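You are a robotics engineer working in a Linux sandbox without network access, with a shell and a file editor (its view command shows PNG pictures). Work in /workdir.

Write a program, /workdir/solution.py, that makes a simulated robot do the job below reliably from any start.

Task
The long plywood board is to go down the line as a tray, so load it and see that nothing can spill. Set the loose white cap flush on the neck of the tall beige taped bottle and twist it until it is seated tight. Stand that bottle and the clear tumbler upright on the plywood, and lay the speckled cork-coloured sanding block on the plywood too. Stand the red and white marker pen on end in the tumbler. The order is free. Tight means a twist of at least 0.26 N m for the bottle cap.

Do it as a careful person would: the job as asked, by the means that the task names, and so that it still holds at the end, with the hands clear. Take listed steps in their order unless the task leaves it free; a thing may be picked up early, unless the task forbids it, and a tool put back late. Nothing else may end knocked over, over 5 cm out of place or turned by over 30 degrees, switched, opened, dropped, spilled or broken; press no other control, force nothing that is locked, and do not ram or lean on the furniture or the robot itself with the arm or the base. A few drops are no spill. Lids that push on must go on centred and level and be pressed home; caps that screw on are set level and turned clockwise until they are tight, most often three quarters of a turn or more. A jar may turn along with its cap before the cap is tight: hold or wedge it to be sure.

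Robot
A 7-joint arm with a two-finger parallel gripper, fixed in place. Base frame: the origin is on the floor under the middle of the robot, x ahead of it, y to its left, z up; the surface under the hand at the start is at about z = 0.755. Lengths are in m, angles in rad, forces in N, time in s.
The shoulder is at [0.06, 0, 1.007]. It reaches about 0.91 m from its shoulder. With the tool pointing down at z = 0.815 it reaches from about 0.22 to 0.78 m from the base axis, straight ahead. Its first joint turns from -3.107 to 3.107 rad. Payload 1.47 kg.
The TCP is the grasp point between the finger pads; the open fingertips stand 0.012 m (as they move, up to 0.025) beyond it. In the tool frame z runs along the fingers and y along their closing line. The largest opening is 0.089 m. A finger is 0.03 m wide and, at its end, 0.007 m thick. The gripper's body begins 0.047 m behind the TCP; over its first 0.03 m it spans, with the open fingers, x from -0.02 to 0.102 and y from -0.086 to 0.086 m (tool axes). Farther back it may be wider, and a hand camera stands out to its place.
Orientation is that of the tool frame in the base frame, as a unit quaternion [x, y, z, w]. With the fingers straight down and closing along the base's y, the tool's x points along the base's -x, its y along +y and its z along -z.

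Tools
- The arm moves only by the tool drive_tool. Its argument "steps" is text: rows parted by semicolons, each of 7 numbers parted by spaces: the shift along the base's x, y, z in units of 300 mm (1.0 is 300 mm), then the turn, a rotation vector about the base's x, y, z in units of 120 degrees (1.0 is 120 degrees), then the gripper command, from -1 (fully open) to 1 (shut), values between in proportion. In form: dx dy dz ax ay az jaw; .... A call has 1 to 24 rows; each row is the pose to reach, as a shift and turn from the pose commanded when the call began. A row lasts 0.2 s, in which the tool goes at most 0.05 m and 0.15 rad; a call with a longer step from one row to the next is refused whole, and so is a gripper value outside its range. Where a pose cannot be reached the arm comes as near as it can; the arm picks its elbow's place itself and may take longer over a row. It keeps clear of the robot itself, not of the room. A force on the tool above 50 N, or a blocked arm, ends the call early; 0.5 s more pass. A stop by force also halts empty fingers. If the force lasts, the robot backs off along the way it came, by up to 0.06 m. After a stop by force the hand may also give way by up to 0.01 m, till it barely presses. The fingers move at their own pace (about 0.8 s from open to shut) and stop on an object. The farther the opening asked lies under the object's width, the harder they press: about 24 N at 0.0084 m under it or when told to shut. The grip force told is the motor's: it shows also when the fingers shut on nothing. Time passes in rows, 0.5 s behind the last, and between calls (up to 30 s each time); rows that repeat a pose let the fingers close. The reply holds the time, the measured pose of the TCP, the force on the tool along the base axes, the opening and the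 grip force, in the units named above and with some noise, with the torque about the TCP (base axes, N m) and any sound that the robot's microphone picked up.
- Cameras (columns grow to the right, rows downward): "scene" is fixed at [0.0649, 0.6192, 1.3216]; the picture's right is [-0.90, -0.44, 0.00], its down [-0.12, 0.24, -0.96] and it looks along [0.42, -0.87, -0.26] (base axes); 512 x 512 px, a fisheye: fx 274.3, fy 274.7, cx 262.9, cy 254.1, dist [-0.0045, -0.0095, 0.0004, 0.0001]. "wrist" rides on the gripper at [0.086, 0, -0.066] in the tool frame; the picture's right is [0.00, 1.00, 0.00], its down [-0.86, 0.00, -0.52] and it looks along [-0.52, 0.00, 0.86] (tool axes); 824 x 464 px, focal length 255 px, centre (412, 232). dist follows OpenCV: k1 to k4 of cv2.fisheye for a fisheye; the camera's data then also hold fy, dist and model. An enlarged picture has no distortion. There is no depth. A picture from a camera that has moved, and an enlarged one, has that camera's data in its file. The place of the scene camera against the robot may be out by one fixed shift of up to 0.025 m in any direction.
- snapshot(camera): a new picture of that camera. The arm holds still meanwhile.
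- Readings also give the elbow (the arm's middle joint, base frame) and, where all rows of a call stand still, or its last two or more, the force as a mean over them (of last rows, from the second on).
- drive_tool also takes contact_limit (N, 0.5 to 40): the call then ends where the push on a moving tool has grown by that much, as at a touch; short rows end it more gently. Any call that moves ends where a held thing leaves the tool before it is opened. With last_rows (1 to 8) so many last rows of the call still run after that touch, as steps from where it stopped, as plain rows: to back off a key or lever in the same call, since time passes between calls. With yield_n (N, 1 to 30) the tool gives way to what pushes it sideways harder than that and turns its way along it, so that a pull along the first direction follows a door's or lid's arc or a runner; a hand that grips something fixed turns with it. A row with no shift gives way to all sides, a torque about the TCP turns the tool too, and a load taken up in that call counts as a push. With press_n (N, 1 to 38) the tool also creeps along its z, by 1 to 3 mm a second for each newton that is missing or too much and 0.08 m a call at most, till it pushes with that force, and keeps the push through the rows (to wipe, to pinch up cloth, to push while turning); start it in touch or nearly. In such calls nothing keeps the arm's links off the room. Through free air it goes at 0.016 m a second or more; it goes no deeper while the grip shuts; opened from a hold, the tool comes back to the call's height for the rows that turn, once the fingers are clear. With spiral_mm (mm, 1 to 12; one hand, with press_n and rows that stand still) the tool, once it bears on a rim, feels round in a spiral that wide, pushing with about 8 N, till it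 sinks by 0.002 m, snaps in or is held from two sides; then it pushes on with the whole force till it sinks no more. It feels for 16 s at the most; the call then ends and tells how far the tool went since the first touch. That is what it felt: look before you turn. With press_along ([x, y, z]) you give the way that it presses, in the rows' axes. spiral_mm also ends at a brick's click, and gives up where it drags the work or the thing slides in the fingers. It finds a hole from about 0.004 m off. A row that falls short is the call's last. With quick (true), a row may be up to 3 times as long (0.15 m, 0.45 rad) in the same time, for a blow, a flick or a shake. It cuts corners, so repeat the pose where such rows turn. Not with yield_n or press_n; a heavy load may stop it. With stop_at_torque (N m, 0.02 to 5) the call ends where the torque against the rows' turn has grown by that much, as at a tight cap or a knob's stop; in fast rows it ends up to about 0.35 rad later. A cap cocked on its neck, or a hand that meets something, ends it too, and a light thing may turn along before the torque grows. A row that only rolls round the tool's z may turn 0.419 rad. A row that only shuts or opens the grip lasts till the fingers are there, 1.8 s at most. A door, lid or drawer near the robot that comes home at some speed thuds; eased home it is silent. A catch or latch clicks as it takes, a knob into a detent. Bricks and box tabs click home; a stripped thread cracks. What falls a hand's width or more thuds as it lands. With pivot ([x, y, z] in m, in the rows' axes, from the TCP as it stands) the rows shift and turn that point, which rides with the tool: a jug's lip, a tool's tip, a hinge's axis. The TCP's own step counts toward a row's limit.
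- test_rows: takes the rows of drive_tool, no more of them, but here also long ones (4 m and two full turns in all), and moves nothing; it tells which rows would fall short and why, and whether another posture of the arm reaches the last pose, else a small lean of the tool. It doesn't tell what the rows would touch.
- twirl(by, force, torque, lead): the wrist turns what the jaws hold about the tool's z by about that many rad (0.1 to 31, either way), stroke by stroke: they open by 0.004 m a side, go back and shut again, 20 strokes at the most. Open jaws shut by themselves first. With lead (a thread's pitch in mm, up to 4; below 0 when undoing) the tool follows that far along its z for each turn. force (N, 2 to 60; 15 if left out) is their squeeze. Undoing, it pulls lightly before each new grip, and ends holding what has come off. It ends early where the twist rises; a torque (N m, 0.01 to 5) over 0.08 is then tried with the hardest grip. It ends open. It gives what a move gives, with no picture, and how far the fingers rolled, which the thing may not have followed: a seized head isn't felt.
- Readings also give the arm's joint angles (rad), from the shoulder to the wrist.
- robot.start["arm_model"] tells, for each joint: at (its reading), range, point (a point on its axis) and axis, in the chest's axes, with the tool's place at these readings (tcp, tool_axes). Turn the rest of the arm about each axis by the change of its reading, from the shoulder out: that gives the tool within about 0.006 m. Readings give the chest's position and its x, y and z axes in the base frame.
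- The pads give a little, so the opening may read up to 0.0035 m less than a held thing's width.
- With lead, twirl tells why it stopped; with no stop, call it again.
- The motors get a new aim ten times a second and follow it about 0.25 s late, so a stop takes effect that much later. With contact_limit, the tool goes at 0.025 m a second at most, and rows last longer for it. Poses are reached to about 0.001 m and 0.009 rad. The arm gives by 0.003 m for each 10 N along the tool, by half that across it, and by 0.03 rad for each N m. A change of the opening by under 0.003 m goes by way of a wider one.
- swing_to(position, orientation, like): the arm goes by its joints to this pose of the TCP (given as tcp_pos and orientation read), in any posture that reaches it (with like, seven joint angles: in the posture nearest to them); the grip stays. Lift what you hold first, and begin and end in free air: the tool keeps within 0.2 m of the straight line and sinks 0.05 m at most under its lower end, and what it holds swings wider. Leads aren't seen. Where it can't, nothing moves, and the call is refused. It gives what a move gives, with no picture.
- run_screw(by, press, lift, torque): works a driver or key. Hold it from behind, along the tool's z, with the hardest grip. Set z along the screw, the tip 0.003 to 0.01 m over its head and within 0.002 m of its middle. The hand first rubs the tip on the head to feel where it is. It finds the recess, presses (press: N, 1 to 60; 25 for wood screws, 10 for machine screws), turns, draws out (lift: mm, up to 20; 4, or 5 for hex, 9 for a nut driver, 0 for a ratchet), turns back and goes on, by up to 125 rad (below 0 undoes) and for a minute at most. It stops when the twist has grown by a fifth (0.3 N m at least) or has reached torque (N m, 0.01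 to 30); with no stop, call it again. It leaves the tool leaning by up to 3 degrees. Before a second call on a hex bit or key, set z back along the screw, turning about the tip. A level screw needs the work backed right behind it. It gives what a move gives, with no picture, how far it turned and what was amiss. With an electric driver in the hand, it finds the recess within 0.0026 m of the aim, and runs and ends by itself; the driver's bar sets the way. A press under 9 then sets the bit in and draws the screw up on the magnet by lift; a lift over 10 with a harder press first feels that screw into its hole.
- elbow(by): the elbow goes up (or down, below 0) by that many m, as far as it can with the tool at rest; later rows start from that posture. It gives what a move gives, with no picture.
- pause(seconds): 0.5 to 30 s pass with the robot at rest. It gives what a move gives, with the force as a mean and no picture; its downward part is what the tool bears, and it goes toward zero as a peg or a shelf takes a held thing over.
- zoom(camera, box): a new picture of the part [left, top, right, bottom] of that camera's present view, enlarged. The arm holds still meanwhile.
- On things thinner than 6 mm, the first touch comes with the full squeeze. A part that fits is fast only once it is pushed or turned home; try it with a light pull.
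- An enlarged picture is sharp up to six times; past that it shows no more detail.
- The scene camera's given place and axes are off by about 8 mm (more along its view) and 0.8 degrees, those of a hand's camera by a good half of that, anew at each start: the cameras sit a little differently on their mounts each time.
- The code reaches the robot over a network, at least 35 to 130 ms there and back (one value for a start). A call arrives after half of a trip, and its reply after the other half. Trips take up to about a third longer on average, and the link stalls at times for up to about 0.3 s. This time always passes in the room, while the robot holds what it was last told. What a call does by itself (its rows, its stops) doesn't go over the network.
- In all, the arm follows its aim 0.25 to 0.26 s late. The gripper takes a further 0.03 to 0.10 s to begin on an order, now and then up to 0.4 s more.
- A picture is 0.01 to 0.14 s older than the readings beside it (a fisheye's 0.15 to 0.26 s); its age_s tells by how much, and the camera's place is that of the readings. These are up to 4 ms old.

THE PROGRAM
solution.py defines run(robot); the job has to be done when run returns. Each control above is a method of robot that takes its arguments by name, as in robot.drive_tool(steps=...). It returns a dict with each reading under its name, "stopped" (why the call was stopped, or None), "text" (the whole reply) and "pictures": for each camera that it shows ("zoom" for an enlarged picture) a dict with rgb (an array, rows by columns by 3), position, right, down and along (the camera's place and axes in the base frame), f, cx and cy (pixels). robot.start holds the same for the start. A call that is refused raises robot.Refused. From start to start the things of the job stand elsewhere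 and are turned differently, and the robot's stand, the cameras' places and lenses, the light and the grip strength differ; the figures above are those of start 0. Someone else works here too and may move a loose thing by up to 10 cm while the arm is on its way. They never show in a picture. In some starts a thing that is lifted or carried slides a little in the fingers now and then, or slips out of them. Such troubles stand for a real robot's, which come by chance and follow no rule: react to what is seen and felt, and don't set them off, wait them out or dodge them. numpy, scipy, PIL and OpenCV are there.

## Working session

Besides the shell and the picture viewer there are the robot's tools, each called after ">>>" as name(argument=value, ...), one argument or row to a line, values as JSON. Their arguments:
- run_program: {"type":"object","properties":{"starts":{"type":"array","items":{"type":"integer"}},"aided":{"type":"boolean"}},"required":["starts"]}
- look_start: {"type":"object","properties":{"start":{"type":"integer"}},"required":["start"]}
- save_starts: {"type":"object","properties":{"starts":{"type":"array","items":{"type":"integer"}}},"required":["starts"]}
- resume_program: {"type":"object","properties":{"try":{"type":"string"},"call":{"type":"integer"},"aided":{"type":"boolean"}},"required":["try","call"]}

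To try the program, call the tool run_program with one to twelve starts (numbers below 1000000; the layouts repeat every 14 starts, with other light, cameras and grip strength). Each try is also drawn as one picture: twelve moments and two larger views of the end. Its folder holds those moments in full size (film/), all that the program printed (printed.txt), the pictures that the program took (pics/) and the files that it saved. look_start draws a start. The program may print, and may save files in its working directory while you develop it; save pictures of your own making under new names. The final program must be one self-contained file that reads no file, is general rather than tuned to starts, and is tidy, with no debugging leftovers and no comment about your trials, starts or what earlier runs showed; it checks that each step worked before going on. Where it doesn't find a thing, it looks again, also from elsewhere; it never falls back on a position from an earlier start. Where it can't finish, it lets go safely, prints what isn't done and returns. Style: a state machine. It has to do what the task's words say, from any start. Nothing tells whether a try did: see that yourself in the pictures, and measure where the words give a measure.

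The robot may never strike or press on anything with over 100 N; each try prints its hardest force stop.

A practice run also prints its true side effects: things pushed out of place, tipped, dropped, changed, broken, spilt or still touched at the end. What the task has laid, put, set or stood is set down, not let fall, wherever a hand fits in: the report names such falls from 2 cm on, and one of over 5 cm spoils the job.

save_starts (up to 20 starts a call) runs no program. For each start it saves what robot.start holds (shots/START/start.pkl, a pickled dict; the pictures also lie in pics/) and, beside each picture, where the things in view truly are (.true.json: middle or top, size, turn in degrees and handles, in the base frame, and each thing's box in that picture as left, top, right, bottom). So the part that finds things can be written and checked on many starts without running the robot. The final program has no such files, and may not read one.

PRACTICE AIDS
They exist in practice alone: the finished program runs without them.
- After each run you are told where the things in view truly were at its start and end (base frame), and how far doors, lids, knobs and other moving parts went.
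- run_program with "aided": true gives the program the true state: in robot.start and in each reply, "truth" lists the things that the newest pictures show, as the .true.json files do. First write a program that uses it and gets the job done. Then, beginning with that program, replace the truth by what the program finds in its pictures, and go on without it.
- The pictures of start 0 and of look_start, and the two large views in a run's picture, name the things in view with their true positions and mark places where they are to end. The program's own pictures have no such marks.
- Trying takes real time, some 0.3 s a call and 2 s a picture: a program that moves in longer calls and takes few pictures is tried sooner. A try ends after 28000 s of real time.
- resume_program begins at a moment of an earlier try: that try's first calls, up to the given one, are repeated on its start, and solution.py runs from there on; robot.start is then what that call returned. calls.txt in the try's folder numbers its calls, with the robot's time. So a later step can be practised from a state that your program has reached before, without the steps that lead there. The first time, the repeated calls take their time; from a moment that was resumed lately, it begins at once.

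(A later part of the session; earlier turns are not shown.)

```bash
cd /workdir && cat dev/p6_job.py
```

```text
# ---------------------------------------------------------------------------------------------------------------
# The job
# ---------------------------------------------------------------------------------------------------------------

class State(enum.Enum):
    SURVEY = enum.auto()
    CHOOSE = enum.auto()
    PICK = enum.auto()
    DELIVER = enum.auto()
    CHECK = enum.auto()
    SCREW = enum.auto()
    TIGHTEN = enum.auto()
    INSPECT = enum.auto()
    RECOVER = enum.auto()
    RELEASE = enum.auto()
    END = enum.auto()


@dataclass(frozen=True)
class Chore:
    """A part of the job: the state it begins in, the thing it is about, where that goes, and what must come first."""
    name: str
    state: State
    kind: str = ""
    goal: str = ""
    needs: "Chore" = None


FIND_THINGS = Chore("find the board and the things for it", State.SURVEY)
LAY_BLOCK = Chore("lay the block on the board", State.PICK, "block", "board", FIND_THINGS)
STAND_TUMBLER = Chore("stand the tumbler on the board", State.PICK, "tumbler", "board", FIND_THINGS)
STAND_MARKER = Chore("stand the marker in the tumbler", State.PICK, "marker", "tumbler", STAND_TUMBLER)
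BOTTLE_TO_BELT = Chore("stand the bottle on the belt", State.PICK, "bottle", "belt", FIND_THINGS)
SET_CAP = Chore("set the cap on the bottle", State.PICK, "cap", "bottle", BOTTLE_TO_BELT)
SCREW_CAP = Chore("screw the cap down", State.SCREW, needs=SET_CAP)
TIGHTEN_CAP = Chore("twist the cap tight", State.TIGHTEN, needs=SCREW_CAP)
STAND_BOTTLE = Chore("stand the bottle on the board", State.PICK, "bottle", "board", BOTTLE_TO_BELT)
CHECK_LOAD = Chore("look over the loaded board", State.INSPECT, needs=FIND_THINGS)
CHORES = [FIND_THINGS, LAY_BLOCK, STAND_TUMBLER, STAND_MARKER, BOTTLE_TO_BELT, SET_CAP, SCREW_CAP, TIGHTEN_CAP,
          STAND_BOTTLE, CHECK_LOAD]
TURN_CAP = Chore("give the fallen cap a quarter turn", State.PICK, "cap", "belt")
ATTEMPTS = 8

# Survey views: bearing from the board's, distance from the shoulder, height, twist and elevation (degrees).
SURVEY_VIEWS = [(28, 0.42, 1.27, 0, 0), (14, 0.62, 1.23, 0, -20), (0, 0.62, 1.24, 0, 10), (10, 0.50, 1.24, -80, 0),
                (-25, 0.42, 1.27, 0, 0), (-25, 0.50, 1.24, 80, 0), (-38, 0.60, 1.23, 0, -20), (-55, 0.40, 1.27, 0, 0)]
CLOSE, AROUND = 0.012, 0.12
LEEWAY = {"board": 0.012, "block": 0.012, "marker": 0.012, "tumbler": 0.006, "cap": 0.005, "bottle": 0.005}
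LIGHT_PUSH, FIRM_PUSH = 9.0, 37.0

# Twists in N m. The task asks for 0.26; to allow for noise, it takes two good readings or one that is ample.
SEATED_TORQUE, GOOD_TORQUE, AMPLE_TORQUE = 0.18, 0.31, 0.38


class Job:
    """The state machine. Each state is the method of its name and returns the next state."""

    def __init__(self, robot):
        self.arm = Arm(robot)
        self.bench = Bench()
        self.planner = Planner(self.arm.kinematics, self.bench)
        self.done, self.attempts = set(), collections.Counter()
        self.chore = self.hold = None
        self.capped = False
        self.twists = [0.0]

    def run(self):
        state, after_trouble = State.CHOOSE, {State.RECOVER: State.RELEASE, State.RELEASE: State.END}
        while state is not State.END:
            try:
                state = getattr(self, state.name.lower())()
            except Exception as trouble:
                print(f"{state.name}: {trouble}")
                log("TRACE", traceback.format_exc() if not isinstance(trouble, Trouble) else "")
                state = after_trouble.get(state, State.RECOVER)
        log("attempts", [self.attempts[c] for c in CHORES], "cpu", round(time.process_time()))
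        for chore in CHORES:
            if chore not in self.done:
                print(f"Not done: {chore.name}.")

    # The states.

    def survey(self):
        """Find the board, look over the bench around it, and find the other things and the clutter."""
        pictures = []
        for azimuth in (28, -5, 60):
            pictures.append(self.survey_view(math.radians(azimuth), 0.36, 1.27, 0, 25))
            foot, _, score = match(FROM_AFAR["board"], pictures, BENCH_MIDDLE, BENCH_HALF)[0]
            if score > FROM_AFAR["board"].enough:
                break
        else:
            raise Trouble("the board is not in sight")
        pictures += self.look_round(foot)
        if not self.arm.camera.calibrate(pictures):
            raise Trouble("the camera could not be calibrated")
        for kind, look in FROM_AFAR.items():
            foot, yaw, score = match(look, pictures, BENCH_MIDDLE, BENCH_HALF)[0]
            if score > look.enough or kind == "board":
                height = BOARD_TOP if kind == "board" else self.bench.support(foot)
                self.bench.note(Thing(kind, at_height(foot, height), yaw))
            if kind == "board":
                self.arm.camera.balance(self.bench.belt_colour(*self.bench.from_above(pictures)))
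        self.bench.chart(pictures)
        self.done.add(FIND_THINGS)
        return State.CHOOSE

    def choose(self):
        """Take up the first chore that is still open and can be done."""
        for chore in CHORES:
            if chore not in self.done and chore.needs in {None, *self.done} and self.attempts[chore] < ATTEMPTS:
                self.chore = chore
                self.attempts[chore] += 1
                return chore.state
        return State.END

    def pick(self):
        """Look at the thing, go down around it, make sure that it is still there, and grip it."""
        kind, goal = self.chore.kind, self.chore.goal
        if goal != "belt":
            self.locate(goal)
        if kind == "tumbler" and "bottle" in self.bench.things:
            self.locate("bottle")
        thing = self.locate(kind)
        if thing.awry:
            self.chore = TURN_CAP
        self.close_on(kind, self.planner.pick(thing, self.chore.goal), thing.grip)
        self.hold = Hold(self.bench.things[kind], self.arm.pose)
        return State.DELIVER

    def deliver(self):
        """Carry the held thing to its goal, look whether that is still there, and set the thing down."""
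        goal = self.chore.goal
        if goal == "bottle":
            self.carry(self.planner.beside_bottle(self.hold))
        for _ in range(4):
            _, pose = self.planner.set_down(self.hold, goal)
            if pose is None:
                raise Trouble(f"no place for the {self.chore.kind} is within reach")
            entry = pose.raised(ENTRIES[goal])
            self.carry(self.planner.lookout(self.hold, entry) if goal == "tumbler" else entry)
            if goal == "belt" or self.stays(goal):
                break
        else:
            raise Trouble(f"the {goal} does not stay in its place")
        if goal == "bottle":
            self.fit_cap()
        else:
            self.carry(entry)
            self.put_down(pose)
        self.let_go()
        return State.CHECK

    def check(self):
        """See that the chore's thing is where it belongs."""
        if not self.holds(self.chore):
            raise Trouble(f"the {self.chore.kind} is not where it belongs")
        self.done.add(self.chore)
        return State.CHOOSE

    def screw(self):
        """Grip the cap from straight above and run it down its thread under a light push."""
        grip = GRIPS["cap"]
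        self.close_on("bottle", self.over_cap(0.005 - CAP_HEIGHT + finger_reach(grip.width), 2.5), grip)
        self.arm.bear(LIGHT_PUSH)
        before = self.arm.position[2]
        torque = self.arm.roll(24, 0.22, press_n=LIGHT_PUSH, stop_at_torque=0.2)
        sunk = before - self.arm.position[2]
        log("sunk", round(sunk, 4), self.arm.reply["stopped"], torque)
        self.arm.bear(1.0)
        self.let_go()
        if sunk < 0.001 and torque < 0.06 and self.attempts[TIGHTEN_CAP] == 0:
            raise Trouble("the cap did not sink as it turned")
        self.done.add(SCREW_CAP)
        return State.CHOOSE

    def tighten(self):
        """Bear on the cap's top with the fingertips, so that the bottle cannot turn along, and twist it tight."""
        top = self.approach("bottle", self.over_cap(finger_reach(0.014), 1.0), GRIPS["cap"].opening)
        self.arm.set_jaws(0.014)
        if not self.arm.lower(top - 0.006 * UP, 3.0, 0.002):
            raise Trouble("the fingertips did not meet the cap")
        flush = self.arm.position[2] < top[2] + 0.0012
        log("cap top", (1000 * (self.arm.position - top)).round(1))
        self.arm.bear(FIRM_PUSH)
        torque = 0.0
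        for _ in range(8):
            felt = self.arm.roll(4, 0.04)
            log("twist", self.arm.force, self.arm.reply["ft_torque"])
            sliding, torque = torque > max(felt - 0.02, 0.15), max(torque, felt)
            self.twists.append(felt)
            if sliding or self.tight():
                break
        self.arm.bear(1.0)
        self.arm.rise(0.01)
        self.let_go()
        if not flush or max(self.twists) < SEATED_TORQUE:
            self.done.discard(SCREW_CAP)
            raise Trouble("the cap is not down on its seat")
        if self.tight():
            print(f"The cap took a twist of {max(self.twists):.2f} N m.")
            self.done.add(TIGHTEN_CAP)
        return State.CHOOSE

    def inspect(self):
        """Look at the loaded board once more, and open again any chore whose result has not lasted."""
        undone = {chore for chore in (LAY_BLOCK, STAND_TUMBLER, STAND_MARKER, STAND_BOTTLE)
                  if chore in self.done and not self.holds(chore)}
        self.done -= undone
        if not undone:
            self.done.add(CHECK_LOAD)
        return State.CHOOSE

    def recover(self):
        """Put back whatever is still in the hand, open it and rise."""
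        if self.gripping():
            self.carry(self.hold.grasp.raised(0.025))
            self.put_down(self.hold.grasp)
        self.let_go()
        return State.CHOOSE

    def release(self):
        """With no way back, lower what is held where it is until it rests, and let it go there."""
        if self.gripping():
            self.arm.lower(at_height(self.arm.position, BELT_TOP), 3.0)
        self.let_go()
        return State.CHOOSE

    # Looking.

    def survey_view(self, azimuth, distance, height, twist, elevation):
        place = at_height(self.arm.kinematics.shoulder, height) + distance * heading(azimuth)
        self.arm.swing(camera_pose(place, azimuth + math.radians(twist), math.radians(elevation)))
        return self.arm.snapshot()

    def look_round(self, board):
        pictures = []
        for offset, *view in SURVEY_VIEWS:
            with contextlib.suppress(Trouble):
                pictures.append(self.survey_view(self.arm.kinematics.outward(board) + math.radians(offset), *view))
        return pictures

    def spot(self, kind, guess, yaw=None):
        """Look for a thing from where the hand is: closely at a guess, else around it and at what fits best there."""
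        names = {"cap": ["cap", "cap on its side"], "bottle": ["capped bottle" if self.capped else "bottle"]}
        looks = {name: FROM_NEAR[name] for name in names.get(kind, [kind])}
        height, radius = max((look.layers[0][0], look.radius) for look in looks.values())
        hidden = [self.hold.outline(self.arm.pose)] if self.hold else []
        if kind == "board":
            hidden += [shape(thing) for thing in self.bench.things.values() if thing.kind != "board"]
        for half, hint in ((CLOSE, yaw), (AROUND, None), (CLOSE, None)):
            picture = self.arm.zoom(guess + height * UP, half + radius + 0.01).without(hidden)
            found = {name: recognise(look, picture, guess, half, self.bench.support, hint)
                     for name, look in looks.items()}
            name = max(found, key=lambda name: found[name][2] - looks[name].enough)
            foot, yaw, score = found[name]
            log(f"spot {name} {foot.round(4)} yaw {math.degrees(yaw):.0f} score {score:.2f} off {1000 * apart(foot, guess):.1f} {half}")
            if half == AROUND:
                guess = foot
            elif score > looks[name].enough and apart(foot, guess) < CLOSE:
                return self.cap_as_seen(name, picture, foot, yaw) if kind == "cap" else Thing(kind, foot, yaw)
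        return None

    def cap_as_seen(self, name, picture, foot, yaw):
        """How the cap lies. On its side, its yaw is that of its top, which is taken to face as it was left."""
        if name == "cap":
            return Thing("cap", foot, 0.0, "upturned cap" if hollow_side_up(picture, foot) else "")
        left = self.bench.things.get("cap", Thing("cap", foot)).yaw
        return Thing("cap", foot, yaw + math.pi * (math.cos(yaw - left) < 0), name)

    def guesses(self, kind):
        """Where to look for a thing: where it was last, and then wherever a new survey suggests."""
        if kind in self.bench.things:
            yield self.bench.things[kind].foot
        pictures = self.look_round(self.bench.things["board"].foot)
        for foot, _, _ in match(FROM_AFAR[kind], pictures, BENCH_MIDDLE, BENCH_HALF, count=3):
            yield foot

    def locate(self, kind):
        """Find a thing and measure its place from overhead."""
        for guess in self.guesses(kind):
            for side in range(2):
                thing = self.view(kind, guess, side)
                if thing and apart(thing.foot, guess) > 0.02:
                    thing = self.view(kind, thing.foot, side)
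                if thing:
                    self.bench.note(thing)
                    return thing
        raise Trouble(f"the {kind} is not to be found")

    def view(self, kind, guess, side):
        pose = next(itertools.islice(self.planner.views(guess), side, None), None)
        if pose is None:
            return None
        self.arm.swing(pose)
        return self.spot(kind, guess)

    def stays(self, kind):
        """Note where a thing is seen now, and tell whether that is still about where it was taken to be.

        The block and a cap that lies awry are hard to measure from near, so their places from overhead are kept.
        """
        known = self.bench.things[kind]
        thing = known if known.awry else self.spot(kind, known.foot, known.yaw)
        if thing is None:
            raise Trouble(f"the {kind} is no longer in sight")
        unmoved = apart(thing.foot, known.foot) < LEEWAY[kind] and abs(math.sin(thing.yaw - known.yaw)) < 0.1
        self.bench.note(known if unmoved and kind == "block" else thing)
        return unmoved

    def holds(self, chore):
        """Whether the result of a chore is seen to be there."""
        if chore is STAND_MARKER:
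            tumbler, pictures = self.bench.things["tumbler"], []
            for pose in self.planner.views(tumbler.foot):
                self.arm.swing(pose)
                pictures.append(self.arm.zoom(tumbler.foot + 0.07 * UP, 0.12))
                if any(marker_stands([other, pictures[-1]], tumbler) for other in pictures[:-1]):
                    return True
            return False
        if chore is SET_CAP:
            self.capped = self.view("bottle", self.bench.things["bottle"].foot, 0) is not None
            return self.capped
        thing = self.locate(chore.kind)
        if chore.goal == "board":
            self.stays("board")
            return inside_board(self.bench.things["board"], shape(thing)).min() > -0.007
        return self.bench.inside_belt(thing.foot) > BOTTLE_RADIUS

    # Handling.

    def gripping(self):
        return self.hold is not None and abs(self.arm.opening - self.hold.grip.width) < 0.008

    def tight(self):
        return max(self.twists) > AMPLE_TORQUE or sum(twist > GOOD_TORQUE for twist in self.twists) >= 2

    def over_cap(self, height, twist):
        """The upright pose at a height over the top of the seated cap."""
        foot = self.locate("bottle").foot
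        return Pose(foot + (CAPPED_HEIGHT + height) * UP, self.arm.kinematics.outward(foot) + twist)

    def approach(self, kind, pose, opening):
        """Hover over a pose at a thing and look whether that is still there. Gives the pose's corrected place."""
        self.arm.swing(self.planner.high_over(pose))
        self.arm.set_jaws(opening)
        self.arm.move(pose.raised(HOVER))
        expected = self.bench.things[kind].foot
        if not self.stays(kind):
            raise Trouble(f"the {kind} has been moved")
        return pose.position + self.bench.things[kind].foot - expected

    def close_on(self, kind, grasp, grip):
        """Come down around a thing, look again if it is round, and shut the fingers. A failed grasp is remembered."""
        self.planner.failed.append(grasp)
        if self.arm.lower(self.approach(kind, grasp, grip.opening), 4.0, 0.004):
            raise Trouble(f"the hand touched something on its way to the {kind}")
        if not FROM_NEAR[kind].period and grasp.tilt >= 0 and not self.stays(kind):
            raise Trouble(f"the {kind} has been moved")
        self.arm.set_jaws(0.0)
        log("grasp", kind, np.degrees([self.arm.kinematics.twist(self.arm.pose), self.arm.pose.tilt]).round(), self.arm.opening, self.arm.reply["grip_force"], self.arm.reply["joint angles"])
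        if abs(self.arm.opening - grip.width) > 0.005:
            raise Trouble(f"the fingers did not close on the {kind}")
        self.planner.failed.pop()

    def carry(self, end):
        start = self.arm.pose
        if apart(start.position, end.position) < 0.02 and start.position[2] > end.position[2] - 0.01:
            stops = [end]
        else:
            lift = max(LEDGE_TOP + 0.025 - self.hold.outline(start)[:, 2].min(), 0.0)
            stops = self.planner.route(self.hold, start, end, lift)
        log("route", [(stop.position.round(3).tolist(), round(float(self.arm.kinematics.twist(stop)), 1)) for stop in stops])
        for stop in stops:
            self.arm.move(stop, 0.03)
            if not self.gripping():
                raise Trouble(f"the {self.hold.thing.kind} slipped out of the fingers")
        log("", self.arm.reply["joint angles"])

    def put_down(self, pose):
        """Lower the held thing until it is felt to stand; that may be early if it has slid in the fingers."""
        touched = self.arm.lower(pose.position - 0.01 * UP, 3.0, 0.0025)
        log("put down", touched, round(1000 * (self.arm.position[2] - pose.position[2]), 1), self.arm.force, self.arm.opening)
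        if not touched or self.arm.position[2] - pose.position[2] > 0.03:
            raise Trouble(f"the {self.chore.kind} did not come to rest where it should")

    def fit_cap(self):
        """Lower the cap onto the neck. Each time that it meets the rim, lift it and try the likeliest place left."""
        seat = self.hold.pose_for(self.planner.spots("cap", "bottle")[0][1], self.arm.pose.azimuth)
        offsets = level_grid(STILL, 0.005, 0.00025).reshape(-1, 3)
        along, across = (offsets @ heading(seat.azimuth + angle) for angle in (0.0, math.pi / 2))
        likelihood = 1 / (1 + (along / 0.0012) ** 2 + (across / 0.0008) ** 2)
        rim = seat.position[2] + CAP_ENTRY
        for _ in range(16):
            touched = self.arm.lower(seat.position + offsets[likelihood.argmax()] - 0.008 * UP, 3.0, 0.0012)
            log("fit cap", touched, (1000 * offsets[likelihood.argmax()]).round(1), (1000 * (self.arm.position - seat.position)).round(1))
            if not touched:
                break
            if self.arm.position[2] < rim - 0.006:
                return
            rim = max(rim, self.arm.position[2])
            distances = np.linalg.norm((seat.position + offsets - self.arm.position)[:, :2], axis=1)
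            likelihood *= 1 - 0.85 * np.exp(-(distances / 0.001) ** 2)
            self.arm.drive([((CAP_ENTRY + 0.006) * row / 4 * UP, STILL) for row in range(1, 5)])
        raise Trouble("the cap did not go onto the neck")

    def let_go(self):
        """Open the fingers where they are, and rise clear of the bench."""
        if self.hold:
            thing = self.hold.left_at(self.arm.pose)
            if self.gripping() and self.chore is STAND_MARKER and thing.foot[2] > LEDGE_TOP + 0.005:
                self.bench.things.pop("marker")
                thing = replace(self.bench.things["tumbler"], kind="standing marker")
            if self.gripping() and self.chore is SET_CAP and thing.foot[2] > LEDGE_TOP + 0.1:
                self.bench.things.pop("cap")
                self.capped = True
            else:
                foot = at_height(thing.foot, self.bench.support(thing.foot))
                self.bench.things[thing.kind] = replace(thing, foot=foot)
            self.hold = None
        self.arm.set_jaws(min(self.arm.opening + 0.022, FULL_OPENING))
        if self.arm.position[2] < SAFE_HEIGHT - 0.01:
            self.retreat()
        self.arm.set_jaws(FULL_OPENING)

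    def retreat(self):
        """Rise straight up, and where the arm's posture does not allow more of that, toward the shoulder."""
        self.arm.rise(0.04)
        try:
            self.arm.move(self.planner.high_over(self.arm.pose))
        except Trouble:
            inward = -0.12 * heading(self.arm.kinematics.outward(self.arm.position))
            self.arm.move(self.planner.high_over(self.arm.pose.shifted(inward)))


def run(robot):
    Job(robot).run()
```

```bash
cd /workdir && cat dev/p3_motion.py dev/p4_plan.py
```

```text
# ---------------------------------------------------------------------------------------------------------------
# Moving
# ---------------------------------------------------------------------------------------------------------------

class Trouble(Exception):
    """A step did not work."""


@dataclass
class Pose:
    """A pose of the tool whose closing line is level."""
    position: np.ndarray
    azimuth: float
    tilt: float = 0.0

    @property
    def axes(self):
        return lean(self.azimuth, self.tilt)

    def shifted(self, by):
        return replace(self, position=self.position + by)

    def raised(self, by):
        return self.shifted(by * UP)


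class Kinematics:
    """The arm's geometry, to tell beforehand what it reaches and where its links will be."""

    def __init__(self, start):
        model = start["arm_model"]
        chest, chest_axes = np.array(start["chest position"]), np.array(start["chest axes"])
        self.points = chest + np.array(model["point"]) @ chest_axes
        self.shafts = np.array(model["axis"]) @ chest_axes
        self.shafts /= np.linalg.norm(self.shafts, axis=1, keepdims=True)
        self.tcp = chest + np.array(model["tcp"]) @ chest_axes
        self.tool = Rotation.from_matrix((np.array(model["tool_axes"]) @ chest_axes).T).as_matrix()
        self.readings = np.array(model["at"])
        self.limits = np.array(model["range"]) + [0.1, -0.1]
        self.limits[3] = ELBOW_RANGE
        self.shoulder = self.points[1]
        wrist = (self.points[5] - self.tcp) @ self.tool
        self.wrist_behind, self.wrist_aside = -wrist[2], math.hypot(*wrist[:2])
        self.reach = np.linalg.norm(self.forward(np.eye(7)[3] * ELBOW_RANGE[0])[2][5] - self.shoulder)

    def outward(self, point):
        return bearing(point - self.shoulder)

    def twist(self, pose):
        """How far the hand is turned from having its camera on the outside."""
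        return wrap(pose.azimuth - self.outward(pose.position))

    def forward(self, joints):
        """The TCP, the tool's axes, and a point on each joint's shaft with that shaft's direction."""
        axes, shift, points, shafts = np.eye(3), np.zeros(3), [], []
        for point, shaft, angle in zip(self.points, self.shafts, joints - self.readings):
            points.append(axes @ point + shift)
            shafts.append(axes @ shaft)
            axes = axes @ turn(shaft * angle)
            shift = points[-1] - axes @ point
        return axes @ self.tcp + shift, axes @ self.tool, np.array(points), np.array(shafts)

    def solve(self, pose, joints=None):
        """Joint angles for a pose, with the elbow up or near the given ones; None if it is out of reach."""
        ease, wanted = np.array([1.0, 1.0, 0.4, 1.0, 1.0, 1.0, 1.0]), pose.axes
        x, y, z = (self.shoulder - pose.position) @ wanted
        if math.hypot(math.hypot(x, y) - self.wrist_aside, z + self.wrist_behind) > self.reach:
            return None
        if joints is None:
            joints = np.array([self.outward(pose.position), 0.0, 0.0, 1.6, 0.0, 1.3, -self.twist(pose)])
        for _ in range(40):
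            tcp, axes, points, shafts = self.forward(joints)
            miss = np.r_[pose.position - tcp, 0.3 * cv2.Rodrigues(wanted @ axes.T)[0].ravel()]
            if np.linalg.norm(miss) < 5e-4:
                return joints
            jacobian = np.vstack([np.cross(shafts, tcp - points).T, 0.3 * shafts.T]) * ease
            change = ease * (jacobian.T @ np.linalg.solve(jacobian @ jacobian.T + 1e-4 * np.eye(6), miss))
            joints = np.clip(joints + change * min(1.0, 0.4 / np.abs(change).max()), *self.limits.T)
        return None

    def links(self, joints):
        """Points along the middle of the forearm and the wrist."""
        tcp, axes, points, shafts = self.forward(joints)
        return np.vstack([points[5] - np.linspace(0.0, 0.32, 9)[:, None] * shafts[4],
                          np.linspace(points[5], tcp - 0.24 * axes[:, 2], 3)])

    def between(self, start, end, shares):
        """Poses on the straight line between two. The twist goes the way that the wrist can, ahead of any tilting."""
        poses, tilting = [], abs(end.tilt - start.tilt) > 0.1
        for share in shares:
            position = start.position + share * (end.position - start.position)
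            left = max(1 - share / 0.85, 0.0) ** 1.5 if tilting else 1 - share
            twist = self.twist(end) + left * (self.twist(start) - self.twist(end))
            poses.append(Pose(position, self.outward(position) + twist, start.tilt + share * (end.tilt - start.tilt)))
        return poses


class Arm:
    """The robot's controls, in metres and radians."""

    def __init__(self, robot):
        self.robot = robot
        self.reply = robot.start
        self.kinematics = Kinematics(robot.start)
        self.camera = Camera()
        self.aperture = FULL_OPENING
        self.aim = self.position

    @property
    def position(self):
        return np.array(self.reply["tcp_pos"])

    @property
    def axes(self):
        return Rotation.from_quat(self.reply["orientation"]).as_matrix()

    @property
    def pose(self):
        axes = self.axes
        azimuth = bearing(axes[:, 1]) + math.pi / 2
        return Pose(self.position, azimuth, math.atan2(axes[:, 2] @ heading(azimuth), -axes[2, 2]))

    @property
    def opening(self):
        return self.reply["gripper_width"]

    @property
    def force(self):
        return np.array(self.reply.get("mean force", self.reply["ft_force"]))

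    def drive(self, rows, **options):
        """Run rows of (shift, rotation vector) from the commanded pose. Gives the reason if they were stopped."""
        jaw = 1 - 2 * self.aperture / FULL_OPENING
        steps = "; ".join(" ".join(f"{value:.6f}" for value in (*shift / 0.3, *spin / math.radians(120), jaw))
                          for shift, spin in rows)
        self.reply = self.robot.drive_tool(steps=steps, **options)
        log(*(["stop:", self.reply["stopped"]] if self.reply["stopped"] and "force on the tool changed" not in self.reply["stopped"] else []))
        self.aim = self.aim + rows[-1][0]
        if self.reply["stopped"] or "press_n" in options or np.linalg.norm(self.aim - self.position) > 0.004:
            self.aim = self.position
        return self.reply["stopped"]

    def rest(self, rows=3):
        self.drive([(STILL, STILL)] * rows)

    def set_jaws(self, aperture):
        self.aperture = aperture
        self.rest()

    def move(self, target, pace=0.045):
        """Go straight to a pose, gently at both ends and by at most `pace` in a row."""
        start = self.pose
        roll = turn_between(start.axes, self.axes)
        for count in itertools.count(2):
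            shares = (1 - np.cos(np.linspace(0, math.pi, count + 1))) / 2
            path = [(pose.position, turn((1 - share) * roll) @ pose.axes)
                    for share, pose in zip(shares, self.kinematics.between(start, target, shares))]
            if all(np.linalg.norm(b[0] - a[0]) <= pace and np.linalg.norm(turn_between(a[1], b[1])) <= 0.12
                   for a, b in zip(path, path[1:])):
                break
        for first in range(1, len(path), 24):
            stopped = self.drive([(position - self.aim, turn_between(self.axes, axes))
                                  for position, axes in path[first:first + 24]])
            if stopped:
                raise Trouble(f"a move was stopped: {stopped}")
        self.confirm(target)

    def swing(self, target):
        """Go to a pose high over the bench: by the joints, which also sets the posture straight, or else straight."""
        joints = self.kinematics.solve(target)
        if joints is None:
            raise Trouble("a pose is out of reach")
        try:
            self.reply = self.robot.swing_to(position=target.position.tolist(), like=joints.tolist(),
                                             orientation=Rotation.from_matrix(target.axes).as_quat().tolist())
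            self.aim = target.position
            self.confirm(target)
        except self.robot.Refused:
            log("swing refused", joints, self.reply["joint angles"])
            self.move(target)

    def confirm(self, target):
        if (np.linalg.norm(target.position - self.position) > 0.008
                or np.linalg.norm(turn_between(self.axes, target.axes)) > 0.06):
            log("short", target, self.position, self.reply["joint angles"], self.reply["text"][:300])
            raise Trouble("the arm fell short of its aim")

    def lower(self, end, limit, pace=0.003):
        """Go down to a point close to straight below, or until the push grows by `limit`. Tells whether it touched."""
        while True:
            start = self.position
            aside, depth = at_height(end - self.aim, 0.0), min(start[2] - end[2], 24 * pace)
            count = max(math.ceil(depth / pace - 1e-6), 2)
            rows = [(aside * min(row / 2, 1) - UP * depth * row / count, STILL) for row in range(1, count + 1)]
            if self.drive(rows, contact_limit=limit):
                return True
            if depth > 0.004 and start[2] - self.position[2] < depth / 2:
                raise Trouble("the arm does not go down")
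            if depth < 24 * pace:
                return False

    def bear(self, push):
        """Push along the fingers with a force, giving way sideways so that what is under them does not lean."""
        for _ in range(4):
            self.drive([(STILL, STILL)] * 12, press_n=push, yield_n=1.0)
            if abs(self.force[2] - push) < 2.0 and np.linalg.norm(self.force[:2]) < 1.0:
                break
        log("bear", push, _, self.force)

    def rise(self, by):
        """Go straight up, gently at first."""
        self.drive([(by * (row / 5) ** 2 * UP, STILL) for row in range(1, 6)])

    def roll(self, rows, step, **options):
        """Turn clockwise about the upright, by `step` in each row. Gives the torque that is felt against it."""
        self.drive([(STILL, -step * row * UP) for row in range(1, rows + 1)], **options)
        return self.reply["ft_torque"][2]

    def settle(self):
        self.reply = self.robot.pause(seconds=0.5)

    def snapshot(self):
        self.settle()
        return Picture(self.robot.snapshot(camera="wrist")["pictures"]["wrist"], self.camera, self.opening)

    def zoom(self, point, radius):
        """An enlarged picture of what lies within `radius` of a point."""
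        self.settle()
        local = (self.axes.T @ (point - self.position) - CAMERA_PLACE) @ CAMERA_AXES
        depth = max(local[2], 0.04)
        half = np.clip(FOCAL_LENGTH * radius / depth, 40, PICTURE_SIZE / 2)
        middle = np.clip(PICTURE_SIZE / 2 + FOCAL_LENGTH * local[:2] / depth, half, PICTURE_SIZE - half)
        reply = self.robot.zoom(camera="wrist", box=[int(edge) for edge in (*middle - half, *middle + half)])
        return Picture(reply["pictures"]["zoom"], self.camera, self.opening)


# ---------------------------------------------------------------------------------------------------------------
# The bench
# ---------------------------------------------------------------------------------------------------------------

def cylinder(radius, height):
    """Points on the side and the top of an upright cylinder that stands on the origin."""
    circle = np.array([heading(angle) for angle in np.linspace(0, 2 * math.pi, 28, endpoint=False)])
    return np.vstack([radius * circle + z * UP for z in np.linspace(0, height, math.ceil(height / 0.012) + 1)]
                     + [0.5 * radius * circle + height * UP])


def brick(length, width, height):
    """Points all through a brick that lies on the origin."""
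    spans = ((-length / 2, length / 2), (-width / 2, width / 2), (0.0, height))
    return np.array(list(itertools.product(*(np.linspace(low, high, math.ceil((high - low) / 0.01) + 1)
                                             for low, high in spans))))


SHAPES = {"board": brick(BOARD_LENGTH, BOARD_WIDTH, 0.0),
          "block": brick(BLOCK_LENGTH, BLOCK_WIDTH, BLOCK_HEIGHT),
          "marker": brick(MARKER_LENGTH, 2 * MARKER_RADIUS, 2 * MARKER_RADIUS),
          "tumbler": cylinder(TUMBLER_RADIUS, TUMBLER_HEIGHT),
          "cap": cylinder(CAP_RADIUS, CAP_HEIGHT),
          "bottle": np.vstack([cylinder(BOTTLE_RADIUS, 0.21), cylinder(CAP_RADIUS, 0.047) + 0.21 * UP]),
          "standing marker": cylinder(0.06, 0.045) + TUMBLER_HEIGHT * UP}


def shape(thing, margin=0.0):
    """Points that outline a thing where it is."""
    points = SHAPES[thing.kind]
    return thing.foot + (points + margin * np.sign(points)) @ turn(thing.yaw * UP).T


def inside_board(board, points):
    """How far each point lies inside the board's edge."""
    local = np.abs((points - board.foot) @ turn(board.yaw * UP))
    return np.minimum(BOARD_LENGTH / 2 - local[..., 0], BOARD_WIDTH / 2 - local[..., 1])


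class Bench:
    """What is known of the bench: the things of the job, the belt, and the clutter as a cloud of points."""
    STEP = 0.005

    def __init__(self):
        self.things = {}
        self.grid = level_grid(BENCH_MIDDLE, BENCH_HALF, self.STEP)
        self.across, self.belt_edges = heading(0.0), (0.0, 0.0)
        self.bare_belt = np.zeros(self.grid.shape[:2], bool)
        self.clutter = np.zeros((0, 3))

    def inside_belt(self, points):
        """How far each point lies inside the belt's edges."""
        return np.minimum(points @ self.across - self.belt_edges[0], self.belt_edges[1] - points @ self.across)

    def depth_in(self, mask):
        """For each cell of the grid, how far it lies inside a mask."""
        return cv2.distanceTransform(mask.astype(np.uint8), cv2.DIST_L2, 5) * self.STEP

    def support(self, point):
        """The height of what a thing at this place stands on."""
        if inside_board(self.things["board"], point) > 0:
            return BOARD_TOP
        return BELT_TOP if self.inside_belt(point) > 0 else LEDGE_TOP

    def note(self, thing):
        """Record where a thing is; nothing else can be in that place."""
        self.things[thing.kind] = thing
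        distances, _ = cKDTree(shape(thing)[:, :2]).query(self.clutter[:, :2], distance_upper_bound=0.008)
        self.clutter = self.clutter[distances > 0.008]

    def from_above(self, pictures):
        """The median colour of each cell, and whether it was seen."""
        colours, seen = map(np.array, zip(*(picture.spread(self.grid, self.STEP) for picture in pictures)))
        median = np.ma.median(np.ma.array(colours, mask=np.stack([~seen] * 3, -1)), 0)
        return median.filled(0).astype(np.float32) + 1, seen.any(0)

    def belt_colour(self, colours, seen):
        """The colour that surrounds the board."""
        beyond = -inside_board(self.things["board"], self.grid)
        return np.median(colours[seen & (beyond > 0.012) & (beyond < 0.04)], 0)

    def chart(self, pictures):
        """Outline the belt and whatever lies about that is not part of the job."""
        pictures = [picture.without(shape(thing, 0.008) for thing in self.things.values()) for picture in pictures]
        colours, seen = self.from_above(pictures)
        ratio = np.log(cv2.GaussianBlur(colours / self.belt_colour(colours, seen), (0, 0), 0.7))
        shade = ratio.mean(-1)
        alike = (np.abs(shade) < 0.4) & (np.linalg.norm(ratio - shade[..., None], axis=-1) < 0.03)
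        for thing in self.things.values():
            seen &= cKDTree(shape(thing)[:, :2]).query(self.grid[..., :2], distance_upper_bound=0.02)[0] > 0.02
        self.fit_belt(self.grid[seen], np.where(alike[seen], 1.0, -1.0))
        inside = self.inside_belt(self.grid)
        self.bare_belt = (inside > 0) & (alike | ~seen)

        blobs = self.depth_in(~self.bare_belt & (inside > 0.01))
        heights = np.minimum(5 * blobs, 0.13) * (cv2.dilate(blobs, np.ones((11, 11))) > 0.02)
        ledge = seen & (inside < 0) & (inside > -0.2)
        heights[ledge & ((colours.min(-1) < 0.7 * colours.max(-1)) | (shade < -0.15))] = 0.025
        wooden = ledge & (self.depth_in(~ledge | (wood(colours, self.STEP) < 0.3)) < 0.02)
        heights[wooden] = np.maximum(heights[wooden], self.wood_heights(pictures, self.grid[wooden]))
        hidden = cv2.erode(heights, np.ones((3, 3))) - 0.01
        self.clutter = np.vstack([self.grid[(hidden < z) & (z <= heights)] + z * UP for z in np.arange(1, 14) / 100])

    def fit_belt(self, points, votes):
        """Find the straight strip that gathers the most votes."""
        best = 0.0
        for angle in np.radians(np.arange(0.0, 180.0, 1.0)):
            offsets = points @ heading(angle)
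            sums = np.r_[0.0, np.cumsum(np.bincount(((offsets - offsets.min()) / self.STEP).astype(int), votes))]
            gains = sums - np.minimum.accumulate(sums)
            if gains.max() > best:
                best, last = gains.max(), gains.argmax()
                self.across = heading(angle)
                self.belt_edges = offsets.min() + self.STEP * np.array([sums[:last].argmin(), last])

    def wood_heights(self, pictures, feet):
        """Over each foot, the highest point that shows wood in nearly all pictures."""
        masks = [wood(picture.colours, self.STEP) > 0.3 for picture in pictures]
        heights = np.zeros(len(feet))
        for height in np.arange(2, 11) / 100:
            views = np.array([picture.read(picture.clear, feet + height * UP) > 0 for picture in pictures])
            solid = np.array([picture.read(mask, feet + height * UP) for picture, mask in zip(pictures, masks)])
            heights[(views.sum(0) >= 3) & ((solid & views).sum(0) >= 0.8 * views.sum(0))] = height
        return heights
```

```bash
cd /workdir && cat dev/p5_planner.py; cat dev/t25.py dev/e27.py dev/log.py dev/build.sh dev/final.sh
```

```text
# ---------------------------------------------------------------------------------------------------------------
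# Planning
# ---------------------------------------------------------------------------------------------------------------

@dataclass
class Grip:
    """How a kind of thing is gripped; heights are over its foot and tilts in degrees.

    A thing that is turned by `pitch` on its way is set down on its `heel`: so far behind and above its foot.
    The wrist does that best with the given `twist`.
    """
    width: float
    opening: float
    lowest_tip: float
    contact_height: float
    tilts: tuple
    shifts: tuple = (0.0,)
    pitch: float = 0.0
    heel: tuple = (0.0, 0.0)
    twist: float = 0.0


GRIPS = {"block": Grip(BLOCK_WIDTH, 0.080, 0.005, 0.018, (0, 15, 25, 35, 43, 50), (0.0, -0.017, 0.017, -0.034, 0.034)),
         "tumbler": Grip(2 * TUMBLER_RADIUS, FULL_OPENING, 0.056, 0.085, (0, 15, 25, 35, 43, 50, 57)),
         "marker": Grip(2 * MARKER_RADIUS, 0.042, 0.002, MARKER_RADIUS, (-20, -10), (0.04, 0.028),
                        math.radians(72), (MARKER_LENGTH / 2, MARKER_RADIUS)),
         "cap": Grip(2 * CAP_RADIUS, 0.055, 0.0025, 0.009, (0, -12, 15, -22, 30)),
         "upturned cap": Grip(2 * CAP_RADIUS, 0.055, 0.002, 0.009, (-22, -16), (0.0,),
                              math.radians(80), (CAP_RADIUS, 0.0), 1.4),
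         "cap on its side": Grip(2 * CAP_RADIUS, 0.055, 0.004, CAP_RADIUS, (-20, -12), (0.008,),
                                 math.radians(70), (CAP_HEIGHT / 2, 0.0), 1.4),
         "bottle": Grip(0.030, 0.060, 0.233, 0.246, (0, 20, 35, 45, 55, 65))}

# How high the hand stops for a look over what it is going to grip, and over each goal before it sets a thing down.
HOVER = 0.05
ENTRIES = {"board": 0.025, "belt": 0.025, "tumbler": 0.10, "bottle": 0.045}


@dataclass
class Hold:
    """A thing in the hand: its outline and the point it is set down on, in the tool frame."""
    thing: Thing
    grasp: Pose

    def __post_init__(self):
        self.grip = self.thing.grip
        anchor = self.thing.foot - self.grip.heel[0] * heading(self.grasp.azimuth) + self.grip.heel[1] * UP
        self.anchor = (anchor - self.grasp.position) @ self.grasp.axes * [1.0, 0.0, 1.0]
        self.points = (shape(self.thing) - self.grasp.position) @ self.grasp.axes

    def outline(self, pose):
        return pose.position + self.points @ pose.axes.T

    def pose_for(self, spot, azimuth):
        """The tool's pose that sets the thing down on a spot."""
        tilt = self.grasp.tilt + self.grip.pitch
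        return Pose(spot - lean(azimuth, tilt) @ self.anchor, azimuth, tilt)

    def left_at(self, pose):
        """The thing as it stands once it is let go at a pose."""
        askew = 0.0 if self.thing.awry else self.thing.yaw - self.grasp.azimuth
        return replace(self.thing, foot=pose.position + pose.axes @ self.anchor, yaw=pose.azimuth + askew)


def cheapest(options, further_cost):
    """Of options given as (cost, option), the one that costs least with further_cost(option, budget) added."""
    least, best = math.inf, None
    for cost, option in sorted(options, key=lambda pair: pair[0]):
        if cost >= least - 0.05:
            break
        cost += further_cost(option, least - cost)
        if cost < least:
            least, best = cost, option
    return least, best


def box_gap(points, boxes):
    """The least distance from any point to any box; below zero for a point inside one."""
    beyond = np.abs(points[:, None] - boxes.mean(1)) - (boxes[:, 1] - boxes[:, 0]) / 2
    return (np.linalg.norm(np.maximum(beyond, 0), axis=-1) + np.minimum(beyond.max(-1), 0)).min(initial=1.0)


def camera_pose(place, azimuth, elevation):
    """The tool's pose that puts the camera at a place, looking `elevation` off straight down."""
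    tilt = elevation + CAMERA_TILT
    return Pose(place - lean(azimuth, tilt) @ CAMERA_PLACE, azimuth, tilt)


class Planner:
    """Chooses poses and routes that the arm reaches and that keep clear of what is on the bench."""

    def __init__(self, kinematics, bench):
        self.kinematics, self.bench = kinematics, bench
        self.failed = collections.deque(maxlen=2)

    def obstacles(self, *ignored):
        """What must not be touched, as (points, wanted clearance, weight)."""
        column = cylinder(0.065, 0.4) + self.kinematics.shoulder - 0.3 * UP
        groups = [(self.bench.clutter, 0.012, 2.0), (column, 0.03, 4.0)]
        groups += [(shape(thing), *((0.03, 10.0) if kind == "bottle" else (0.015, 3.0)))
                   for kind, thing in self.bench.things.items() if kind not in ("board", *ignored)]
        return [(cKDTree(points), wanted, weight) for points, wanted, weight in groups if len(points)]

    def crowding(self, poses, opening, obstacles, budget, hold=None):
        """A cost for passing through poses: it grows near obstacles, near the arm's limits and where it failed."""
        cost = sum(0.8 for failed in self.failed if apart(poses[0].position, failed.position) < 0.015
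                   and np.linalg.norm(turn_between(poses[0].axes, failed.axes)) < 0.3)
        boxes, joints = hand_boxes(opening), None
        for pose in poses:
            joints = self.kinematics.solve(pose, joints)
            if joints is None and pose is not poses[0]:
                joints = self.kinematics.solve(pose)
            if joints is None or cost > budget:
                return math.inf
            cost += max(0.0, 1.05 - joints[3], joints[3] - 2.6)
            links, axes = self.kinematics.links(joints), pose.axes
            for tree, wanted, weight in obstacles:
                near = tree.data[tree.query_ball_point(pose.position - 0.08 * axes[:, 2], 0.16)]
                gap = min(box_gap((near - pose.position) @ axes, boxes), tree.query(links)[0].min() - 0.06)
                if hold:
                    gap = min(gap, tree.query(hold.outline(pose), distance_upper_bound=0.04)[0].min() - 0.004)
                cost += weight * max(1 - gap / wanted, 0) ** 2
        return cost

    def azimuths(self, point, grip, widest=2.4):
        """Azimuths for the hand at a point, each with a cost for how far the wrist twists."""
        return [(0.25 * abs(twist - grip.twist), self.kinematics.outward(point) + twist)
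                for twist in np.arange(-widest, widest + 0.01, 0.2)]

    def views(self, point):
        """Poses that look at a point: from as nearly overhead as the arm reaches, then from either side."""
        outward, backs = self.kinematics.outward(point), (0.0, 0.05, 0.1, 0.15, 0.2, 0.25)
        for twists, distances in (((0.0, -1.0, 1.0, -1.7, 1.7), backs), ((-0.8, -1.5, -2.2), backs[3:]),
                                  ((0.8, 1.5, 2.2), backs[3:])):
            for back, twist in itertools.product(distances, twists):
                place = at_height(point, SAFE_HEIGHT + 0.105) - back * heading(outward + twist)
                pose = camera_pose(place, outward + twist, math.atan2(back, place[2] - point[2]))
                if self.kinematics.solve(pose) is not None:
                    yield pose
                    break

    def lookout(self, hold, entry):
        """A pose behind and beside an entry pose, from which the hand does not hide what is under that."""
        behind = entry.shifted(-0.1 * heading(entry.azimuth))
        options = [(0.0, behind.shifted(aside * entry.axes[:, 1])) for aside in (-0.12, 0.12)]
        obstacles, width = self.obstacles(hold.thing.kind), hold.grip.width
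        _, pose = cheapest(options, lambda pose, budget: self.crowding([pose], width, obstacles, budget, hold))
        return pose or entry

    def beside_bottle(self, hold):
        """A low pose near the bottle and away from the bench's edge, from which the held cap can go straight up."""
        start, obstacles = hold.grasp.raised(0.025), self.obstacles("cap")
        middle, options = at_height(self.bench.things["bottle"].foot, start.position[2]), []
        for distance, angle in itertools.product((0.13, 0.15, 0.18, 0.21), np.arange(0.0, 2 * math.pi, 0.25)):
            place = middle + distance * heading(angle)
            cost = 2 * distance + 2 * apart(place, start.position) + 8 * max(0.06 - self.bench.inside_belt(place), 0)
            azimuth = self.kinematics.outward(place) + self.kinematics.twist(start)
            options.append((cost, Pose(place, azimuth, start.tilt)))
        _, pose = cheapest(options, lambda pose, budget: self.crowding(
            [pose.raised(by) for by in np.linspace(0, BOTTLE_HEIGHT, 5)], hold.grip.width, obstacles, budget, hold))
        return pose or start

    def high_over(self, pose):
        """The nearest pose over this one that is clear of everything on the bench."""
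        outward = heading(self.kinematics.outward(pose.position))
        for shift in (0.0, -0.03, 0.03, -0.06, 0.06, -0.1, 0.1, -0.15, -0.2, -0.25):
            high = replace(pose, position=at_height(pose.position, SAFE_HEIGHT) + shift * outward)
            if self.kinematics.solve(high) is not None:
                return high
        raise Trouble("the arm cannot rise here")

    def grasp(self, thing, tilt):
        """The best pose for gripping a thing at a tilt, as (cost, pose)."""
        grip = thing.grip
        height = grip.lowest_tip + finger_reach(grip.width) * math.cos(tilt) + 0.015 * abs(math.sin(tilt))
        back = max(height - grip.contact_height, 0.0) * math.tan(tilt)
        if thing.kind in ("block", "marker"):
            azimuths = [(0.25 * abs(wrap(azimuth - self.kinematics.outward(thing.foot))), azimuth)
                        for azimuth in (thing.yaw, thing.yaw + math.pi)]
        elif thing.awry == "cap on its side":
            azimuths = [(0.0, thing.yaw), (3.0, thing.yaw + math.pi)]
        else:
            azimuths = self.azimuths(thing.foot, grip)
        over = thing.foot + height * UP
        options = [(cost + 0.2 * rank, Pose(over + (shift - back) * heading(azimuth), azimuth, tilt))
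                   for cost, azimuth in azimuths for rank, shift in enumerate(grip.shifts)]
        obstacles = self.obstacles(thing.kind)
        return cheapest(options, lambda pose, budget: self.crowding([pose, pose.raised(HOVER)], grip.opening,
                                                                    obstacles, budget))

    def spots(self, kind, goal):
        """Where a thing may be set down, as (cost, spot).

        On the board, the tumbler gets the middle, the bottle the end that is nearer to it, and the block the other.
        """
        things = self.bench.things
        if goal == "bottle":
            return [(0.0, things["bottle"].foot + (BOTTLE_HEIGHT - CAP_ENTRY) * UP)]
        if goal == "tumbler":
            foot = things["tumbler"].foot
            return [(0.0, foot + TUMBLER_FLOOR * UP - 0.01 * heading(self.kinematics.outward(foot)))]
        board, shoulder = things["board"], self.kinematics.shoulder
        if goal == "belt":
            room = self.bench.depth_in(self.bench.bare_belt & (inside_board(board, self.bench.grid) < 0))
            cells = self.bench.grid[::4, ::4][room[::4, ::4] > BOTTLE_RADIUS + 0.015]
            cap = things["cap"].foot if kind == "bottle" and "cap" in things else shoulder
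            return [(3 * apart(cell, things[kind].foot) + 2 * apart(cell, shoulder)
                     + 10 * max(0.19 - apart(cell, cap), 0), at_height(cell, BELT_TOP))
                    for cell in cells if apart(cell, shoulder) < 0.68]
        wanted = 0.0 if kind == "tumbler" else 0.11
        bottles_end = (things.get("bottle", board).foot - board.foot) @ heading(board.yaw)
        return [(12 * abs(abs(along) - wanted) + 15 * abs(across) + (kind == "block" and along * bottles_end > 0),
                 at_height(board.foot + turn(board.yaw * UP) @ [along, across, 0.0], BOARD_TOP))
                for along in np.linspace(-0.1375, 0.1375, 21) for across in np.linspace(-0.022, 0.022, 5)]

    def set_down(self, hold, goal):
        """The best pose for letting a held thing go at its goal, as (cost, pose)."""
        kind = hold.thing.kind
        options = [(cost + twisting, (spot, azimuth)) for cost, spot in self.spots(kind, goal)
                   for twisting, azimuth in self.azimuths(spot, hold.grip, 2.4 if kind == "cap" else 1.2)]
        obstacles = self.obstacles(kind, goal)

        def further_cost(option, budget):
            pose, edge_cost = hold.pose_for(*option), 0.0
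            if goal == "board":
                edge_cost = max(1 - inside_board(self.bench.things["board"], hold.outline(pose)).min() / 0.012, 0)
                if edge_cost > 0.7:
                    return math.inf
            poses = [pose, pose.raised(max(ENTRIES[goal], HOVER))]
            if hold.thing.awry:
                poses.append(replace(pose, tilt=hold.grasp.tilt))
            return edge_cost + self.crowding(poses, hold.grip.opening, obstacles, budget, hold)

        cost, option = cheapest(options, further_cost)
        return cost, option and hold.pose_for(*option)

    def pick(self, thing, goal):
        """The grasp that suits best both where a thing is and where it has to go."""
        best = (math.inf, None)
        for rank, tilt in enumerate(np.radians(thing.grip.tilts)):
            cost, grasp = self.grasp(thing, tilt)
            cost += (0.3 if thing.kind == "cap" else 0.12) * rank
            if cost < best[0]:
                best = min(best, (cost + self.set_down(Hold(thing, grasp), goal)[0], grasp), key=lambda pair: pair[0])
        if best[1] is None:
            raise Trouble(f"no way to grip the {thing.kind} and reach its place")
        return best[1]

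    def route(self, hold, start, end, least_lift):
        """Poses that take a held thing to `end`: up, over by as low and short a way as is clear, and down."""
        span = end.position - start.position
        aside = heading(bearing(span) + math.pi / 2)
        options = []
        for lift in least_lift + np.array([0.0, 0.015, 0.04, 0.075, 0.12]):
            first = start.raised(lift)
            last = end.raised(max(first.position[2] - end.position[2], 0.0))
            options.append((16 * lift, [first, last]))
            for share, offset in itertools.product((0.0, 0.25, 0.5, 0.75), (0.0, -0.04, 0.04, -0.09, 0.09, -0.18, 0.18)):
                via = self.kinematics.between(first, last, [share])[0]
                via = via.shifted(offset * aside + (last.position[2] - via.position[2]) * UP)
                options.append((16 * lift + 0.1 + 1.5 * abs(offset), [first, via, last]))
        obstacles = self.obstacles(hold.thing.kind)

        def further_cost(stops, budget):
            poses = [pose for a, b in zip(stops, stops[1:]) for pose in self.kinematics.between(
                a, b, np.linspace(0, 1, 3 + int(np.linalg.norm(b.position - a.position) / 0.025))[1:])]
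            return self.crowding(poses, hold.grip.width, obstacles, 2 * budget, hold) / 2

        cost, stops = cheapest(options, further_cost)
        if stops is None:
            raise Trouble(f"no way to carry the {hold.thing.kind}")
        return stops + [end]
exec(open('/workdir/dev/load2.py').read())
def held(f):
    D=pickle.load(open(f,'rb')); cam=Camera(); cam.mount=D['mount']; cam.gains=D['gains']
    return D,Picture(D['pic'],cam,D['opening'])
if __name__=='__main__':
  ims=[]
  for f in sorted(glob.glob('/workdir/runs/03[56]*/held0.pkl')):
    D,p=held(f); im=p.rgb[...,::-1].copy(); im[p.clear==0]//=2
    tip=D['pos']+D['axes']@D['anchor']
    cv2.circle(im,tuple(np.rint(p.pixels(tip)).astype(int).tolist()),4,(0,255,0),1)
    ims.append(im[:,250:574] if im.shape[1]>600 else im)
  print(p.rgb.shape); tile(ims,5,'/tmp/m.png')

import pickle
CHORES[:] = [FIND_THINGS, STAND_TUMBLER, STAND_MARKER]
_n = [0]
def record(job, tag):
    arm = job.arm
    arm.settle()
    r = arm.robot.zoom(camera="wrist", box=[262, 164, 562, 464])
    T = {t["name"]: t for t in r["truth"]}
    mid = np.array(T["marker pen"]["centre"]) if "marker pen" in T else None
    h = job.hold
    want = (h.thing.foot + MARKER_RADIUS * UP - h.grasp.position) @ h.grasp.axes
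    got = None if mid is None else (mid - arm.position) @ arm.axes
    log("HELD", tag, round(math.degrees(h.grasp.tilt)), arm.opening, want, got)
    pickle.dump(dict(pic=r["pictures"]["zoom"], mount=arm.camera.mount, gains=arm.camera.gains, opening=arm.opening, pos=arm.position, axes=arm.axes,
                     want=want, got=got, anchor=h.anchor, tilt=h.grasp.tilt), open(f"held{_n[0]}.pkl", "wb"))
    _n[0] += 1
_stays = Job.stays
def stays(self, kind):
    if self.hold and self.hold.thing.kind == "marker" and kind == "tumbler":
        record(self, "lookout")
        home = self.arm.pose
        width = self.arm.opening
        # pivot the marker in the grip by easing the grip at smaller pitches
        for back in (0.0, 0.25, 0.5):
            self.arm.move(replace(home, tilt=home.tilt - back))
            self.arm.set_jaws(width + 0.0012)
            self.arm.rest(4)
            self.arm.set_jaws(0.0)
            self.arm.move(home)
            record(self, f"eased {back}")
            if self.arm.opening < 0.01: break
        raise SystemExit
    return _stays(self, kind)
Job.stays = stays
_run2 = run
def run(robot):
    try: _run2(robot)
    except SystemExit: pass


import time, traceback
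np.set_printoptions(precision=4, suppress=True, linewidth=200)
_lines = []
_print = print
def log(*a):
    if a and a != ("TRACE", ""): _lines.append('  ' + ' '.join(str(x) for x in a))
def print(*a):
    _lines.append(' '.join(str(x) for x in a)); _print(*a)
_run = run
def run(robot):
    try:
        _run(robot)
    finally:
        open('log.txt', 'w').write('\n'.join(_lines) + '\n')
#!/bin/sh
cd /workdir && cat dev/p1_head.py dev/p2_vision.py dev/p3_motion.py dev/p4_plan.py dev/p5_planner.py dev/p6_job.py "$@" > solution.py && python -c "import solution" && wc -l solution.py
#!/bin/sh
# final build: no log lines
cd /workdir && cat dev/p1_head.py dev/p2_vision.py dev/p3_motion.py dev/p4_plan.py dev/p5_planner.py dev/p6_job.py | grep -vE '^\s*log\(' | cat -s > /tmp/final0.py
python - <<'PY'
import re
s = ''.join(open('/workdir/dev/%s.py' % p).read() for p in 'p1_head p2_vision p3_motion p4_plan p5_planner p6_job'.split())
s = re.sub(r'(?m)^\s*?^ +log\(.*\n', lambda m: m.group(0)[:len(m.group(0)) - len(m.group(0).lstrip('\n'))], s)
s = re.sub(r'\n{4,}', '\n\n\n', s)
open('/workdir/solution.py', 'w').write(s)
PY
python -c "import solution" && wc -l solution.py && awk 'length > 120 {print "long", FNR}' solution.py; grep -n "log(" solution.py | grep -v "np.log"; python -m pyflakes solution.py 2>/dev/null
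```

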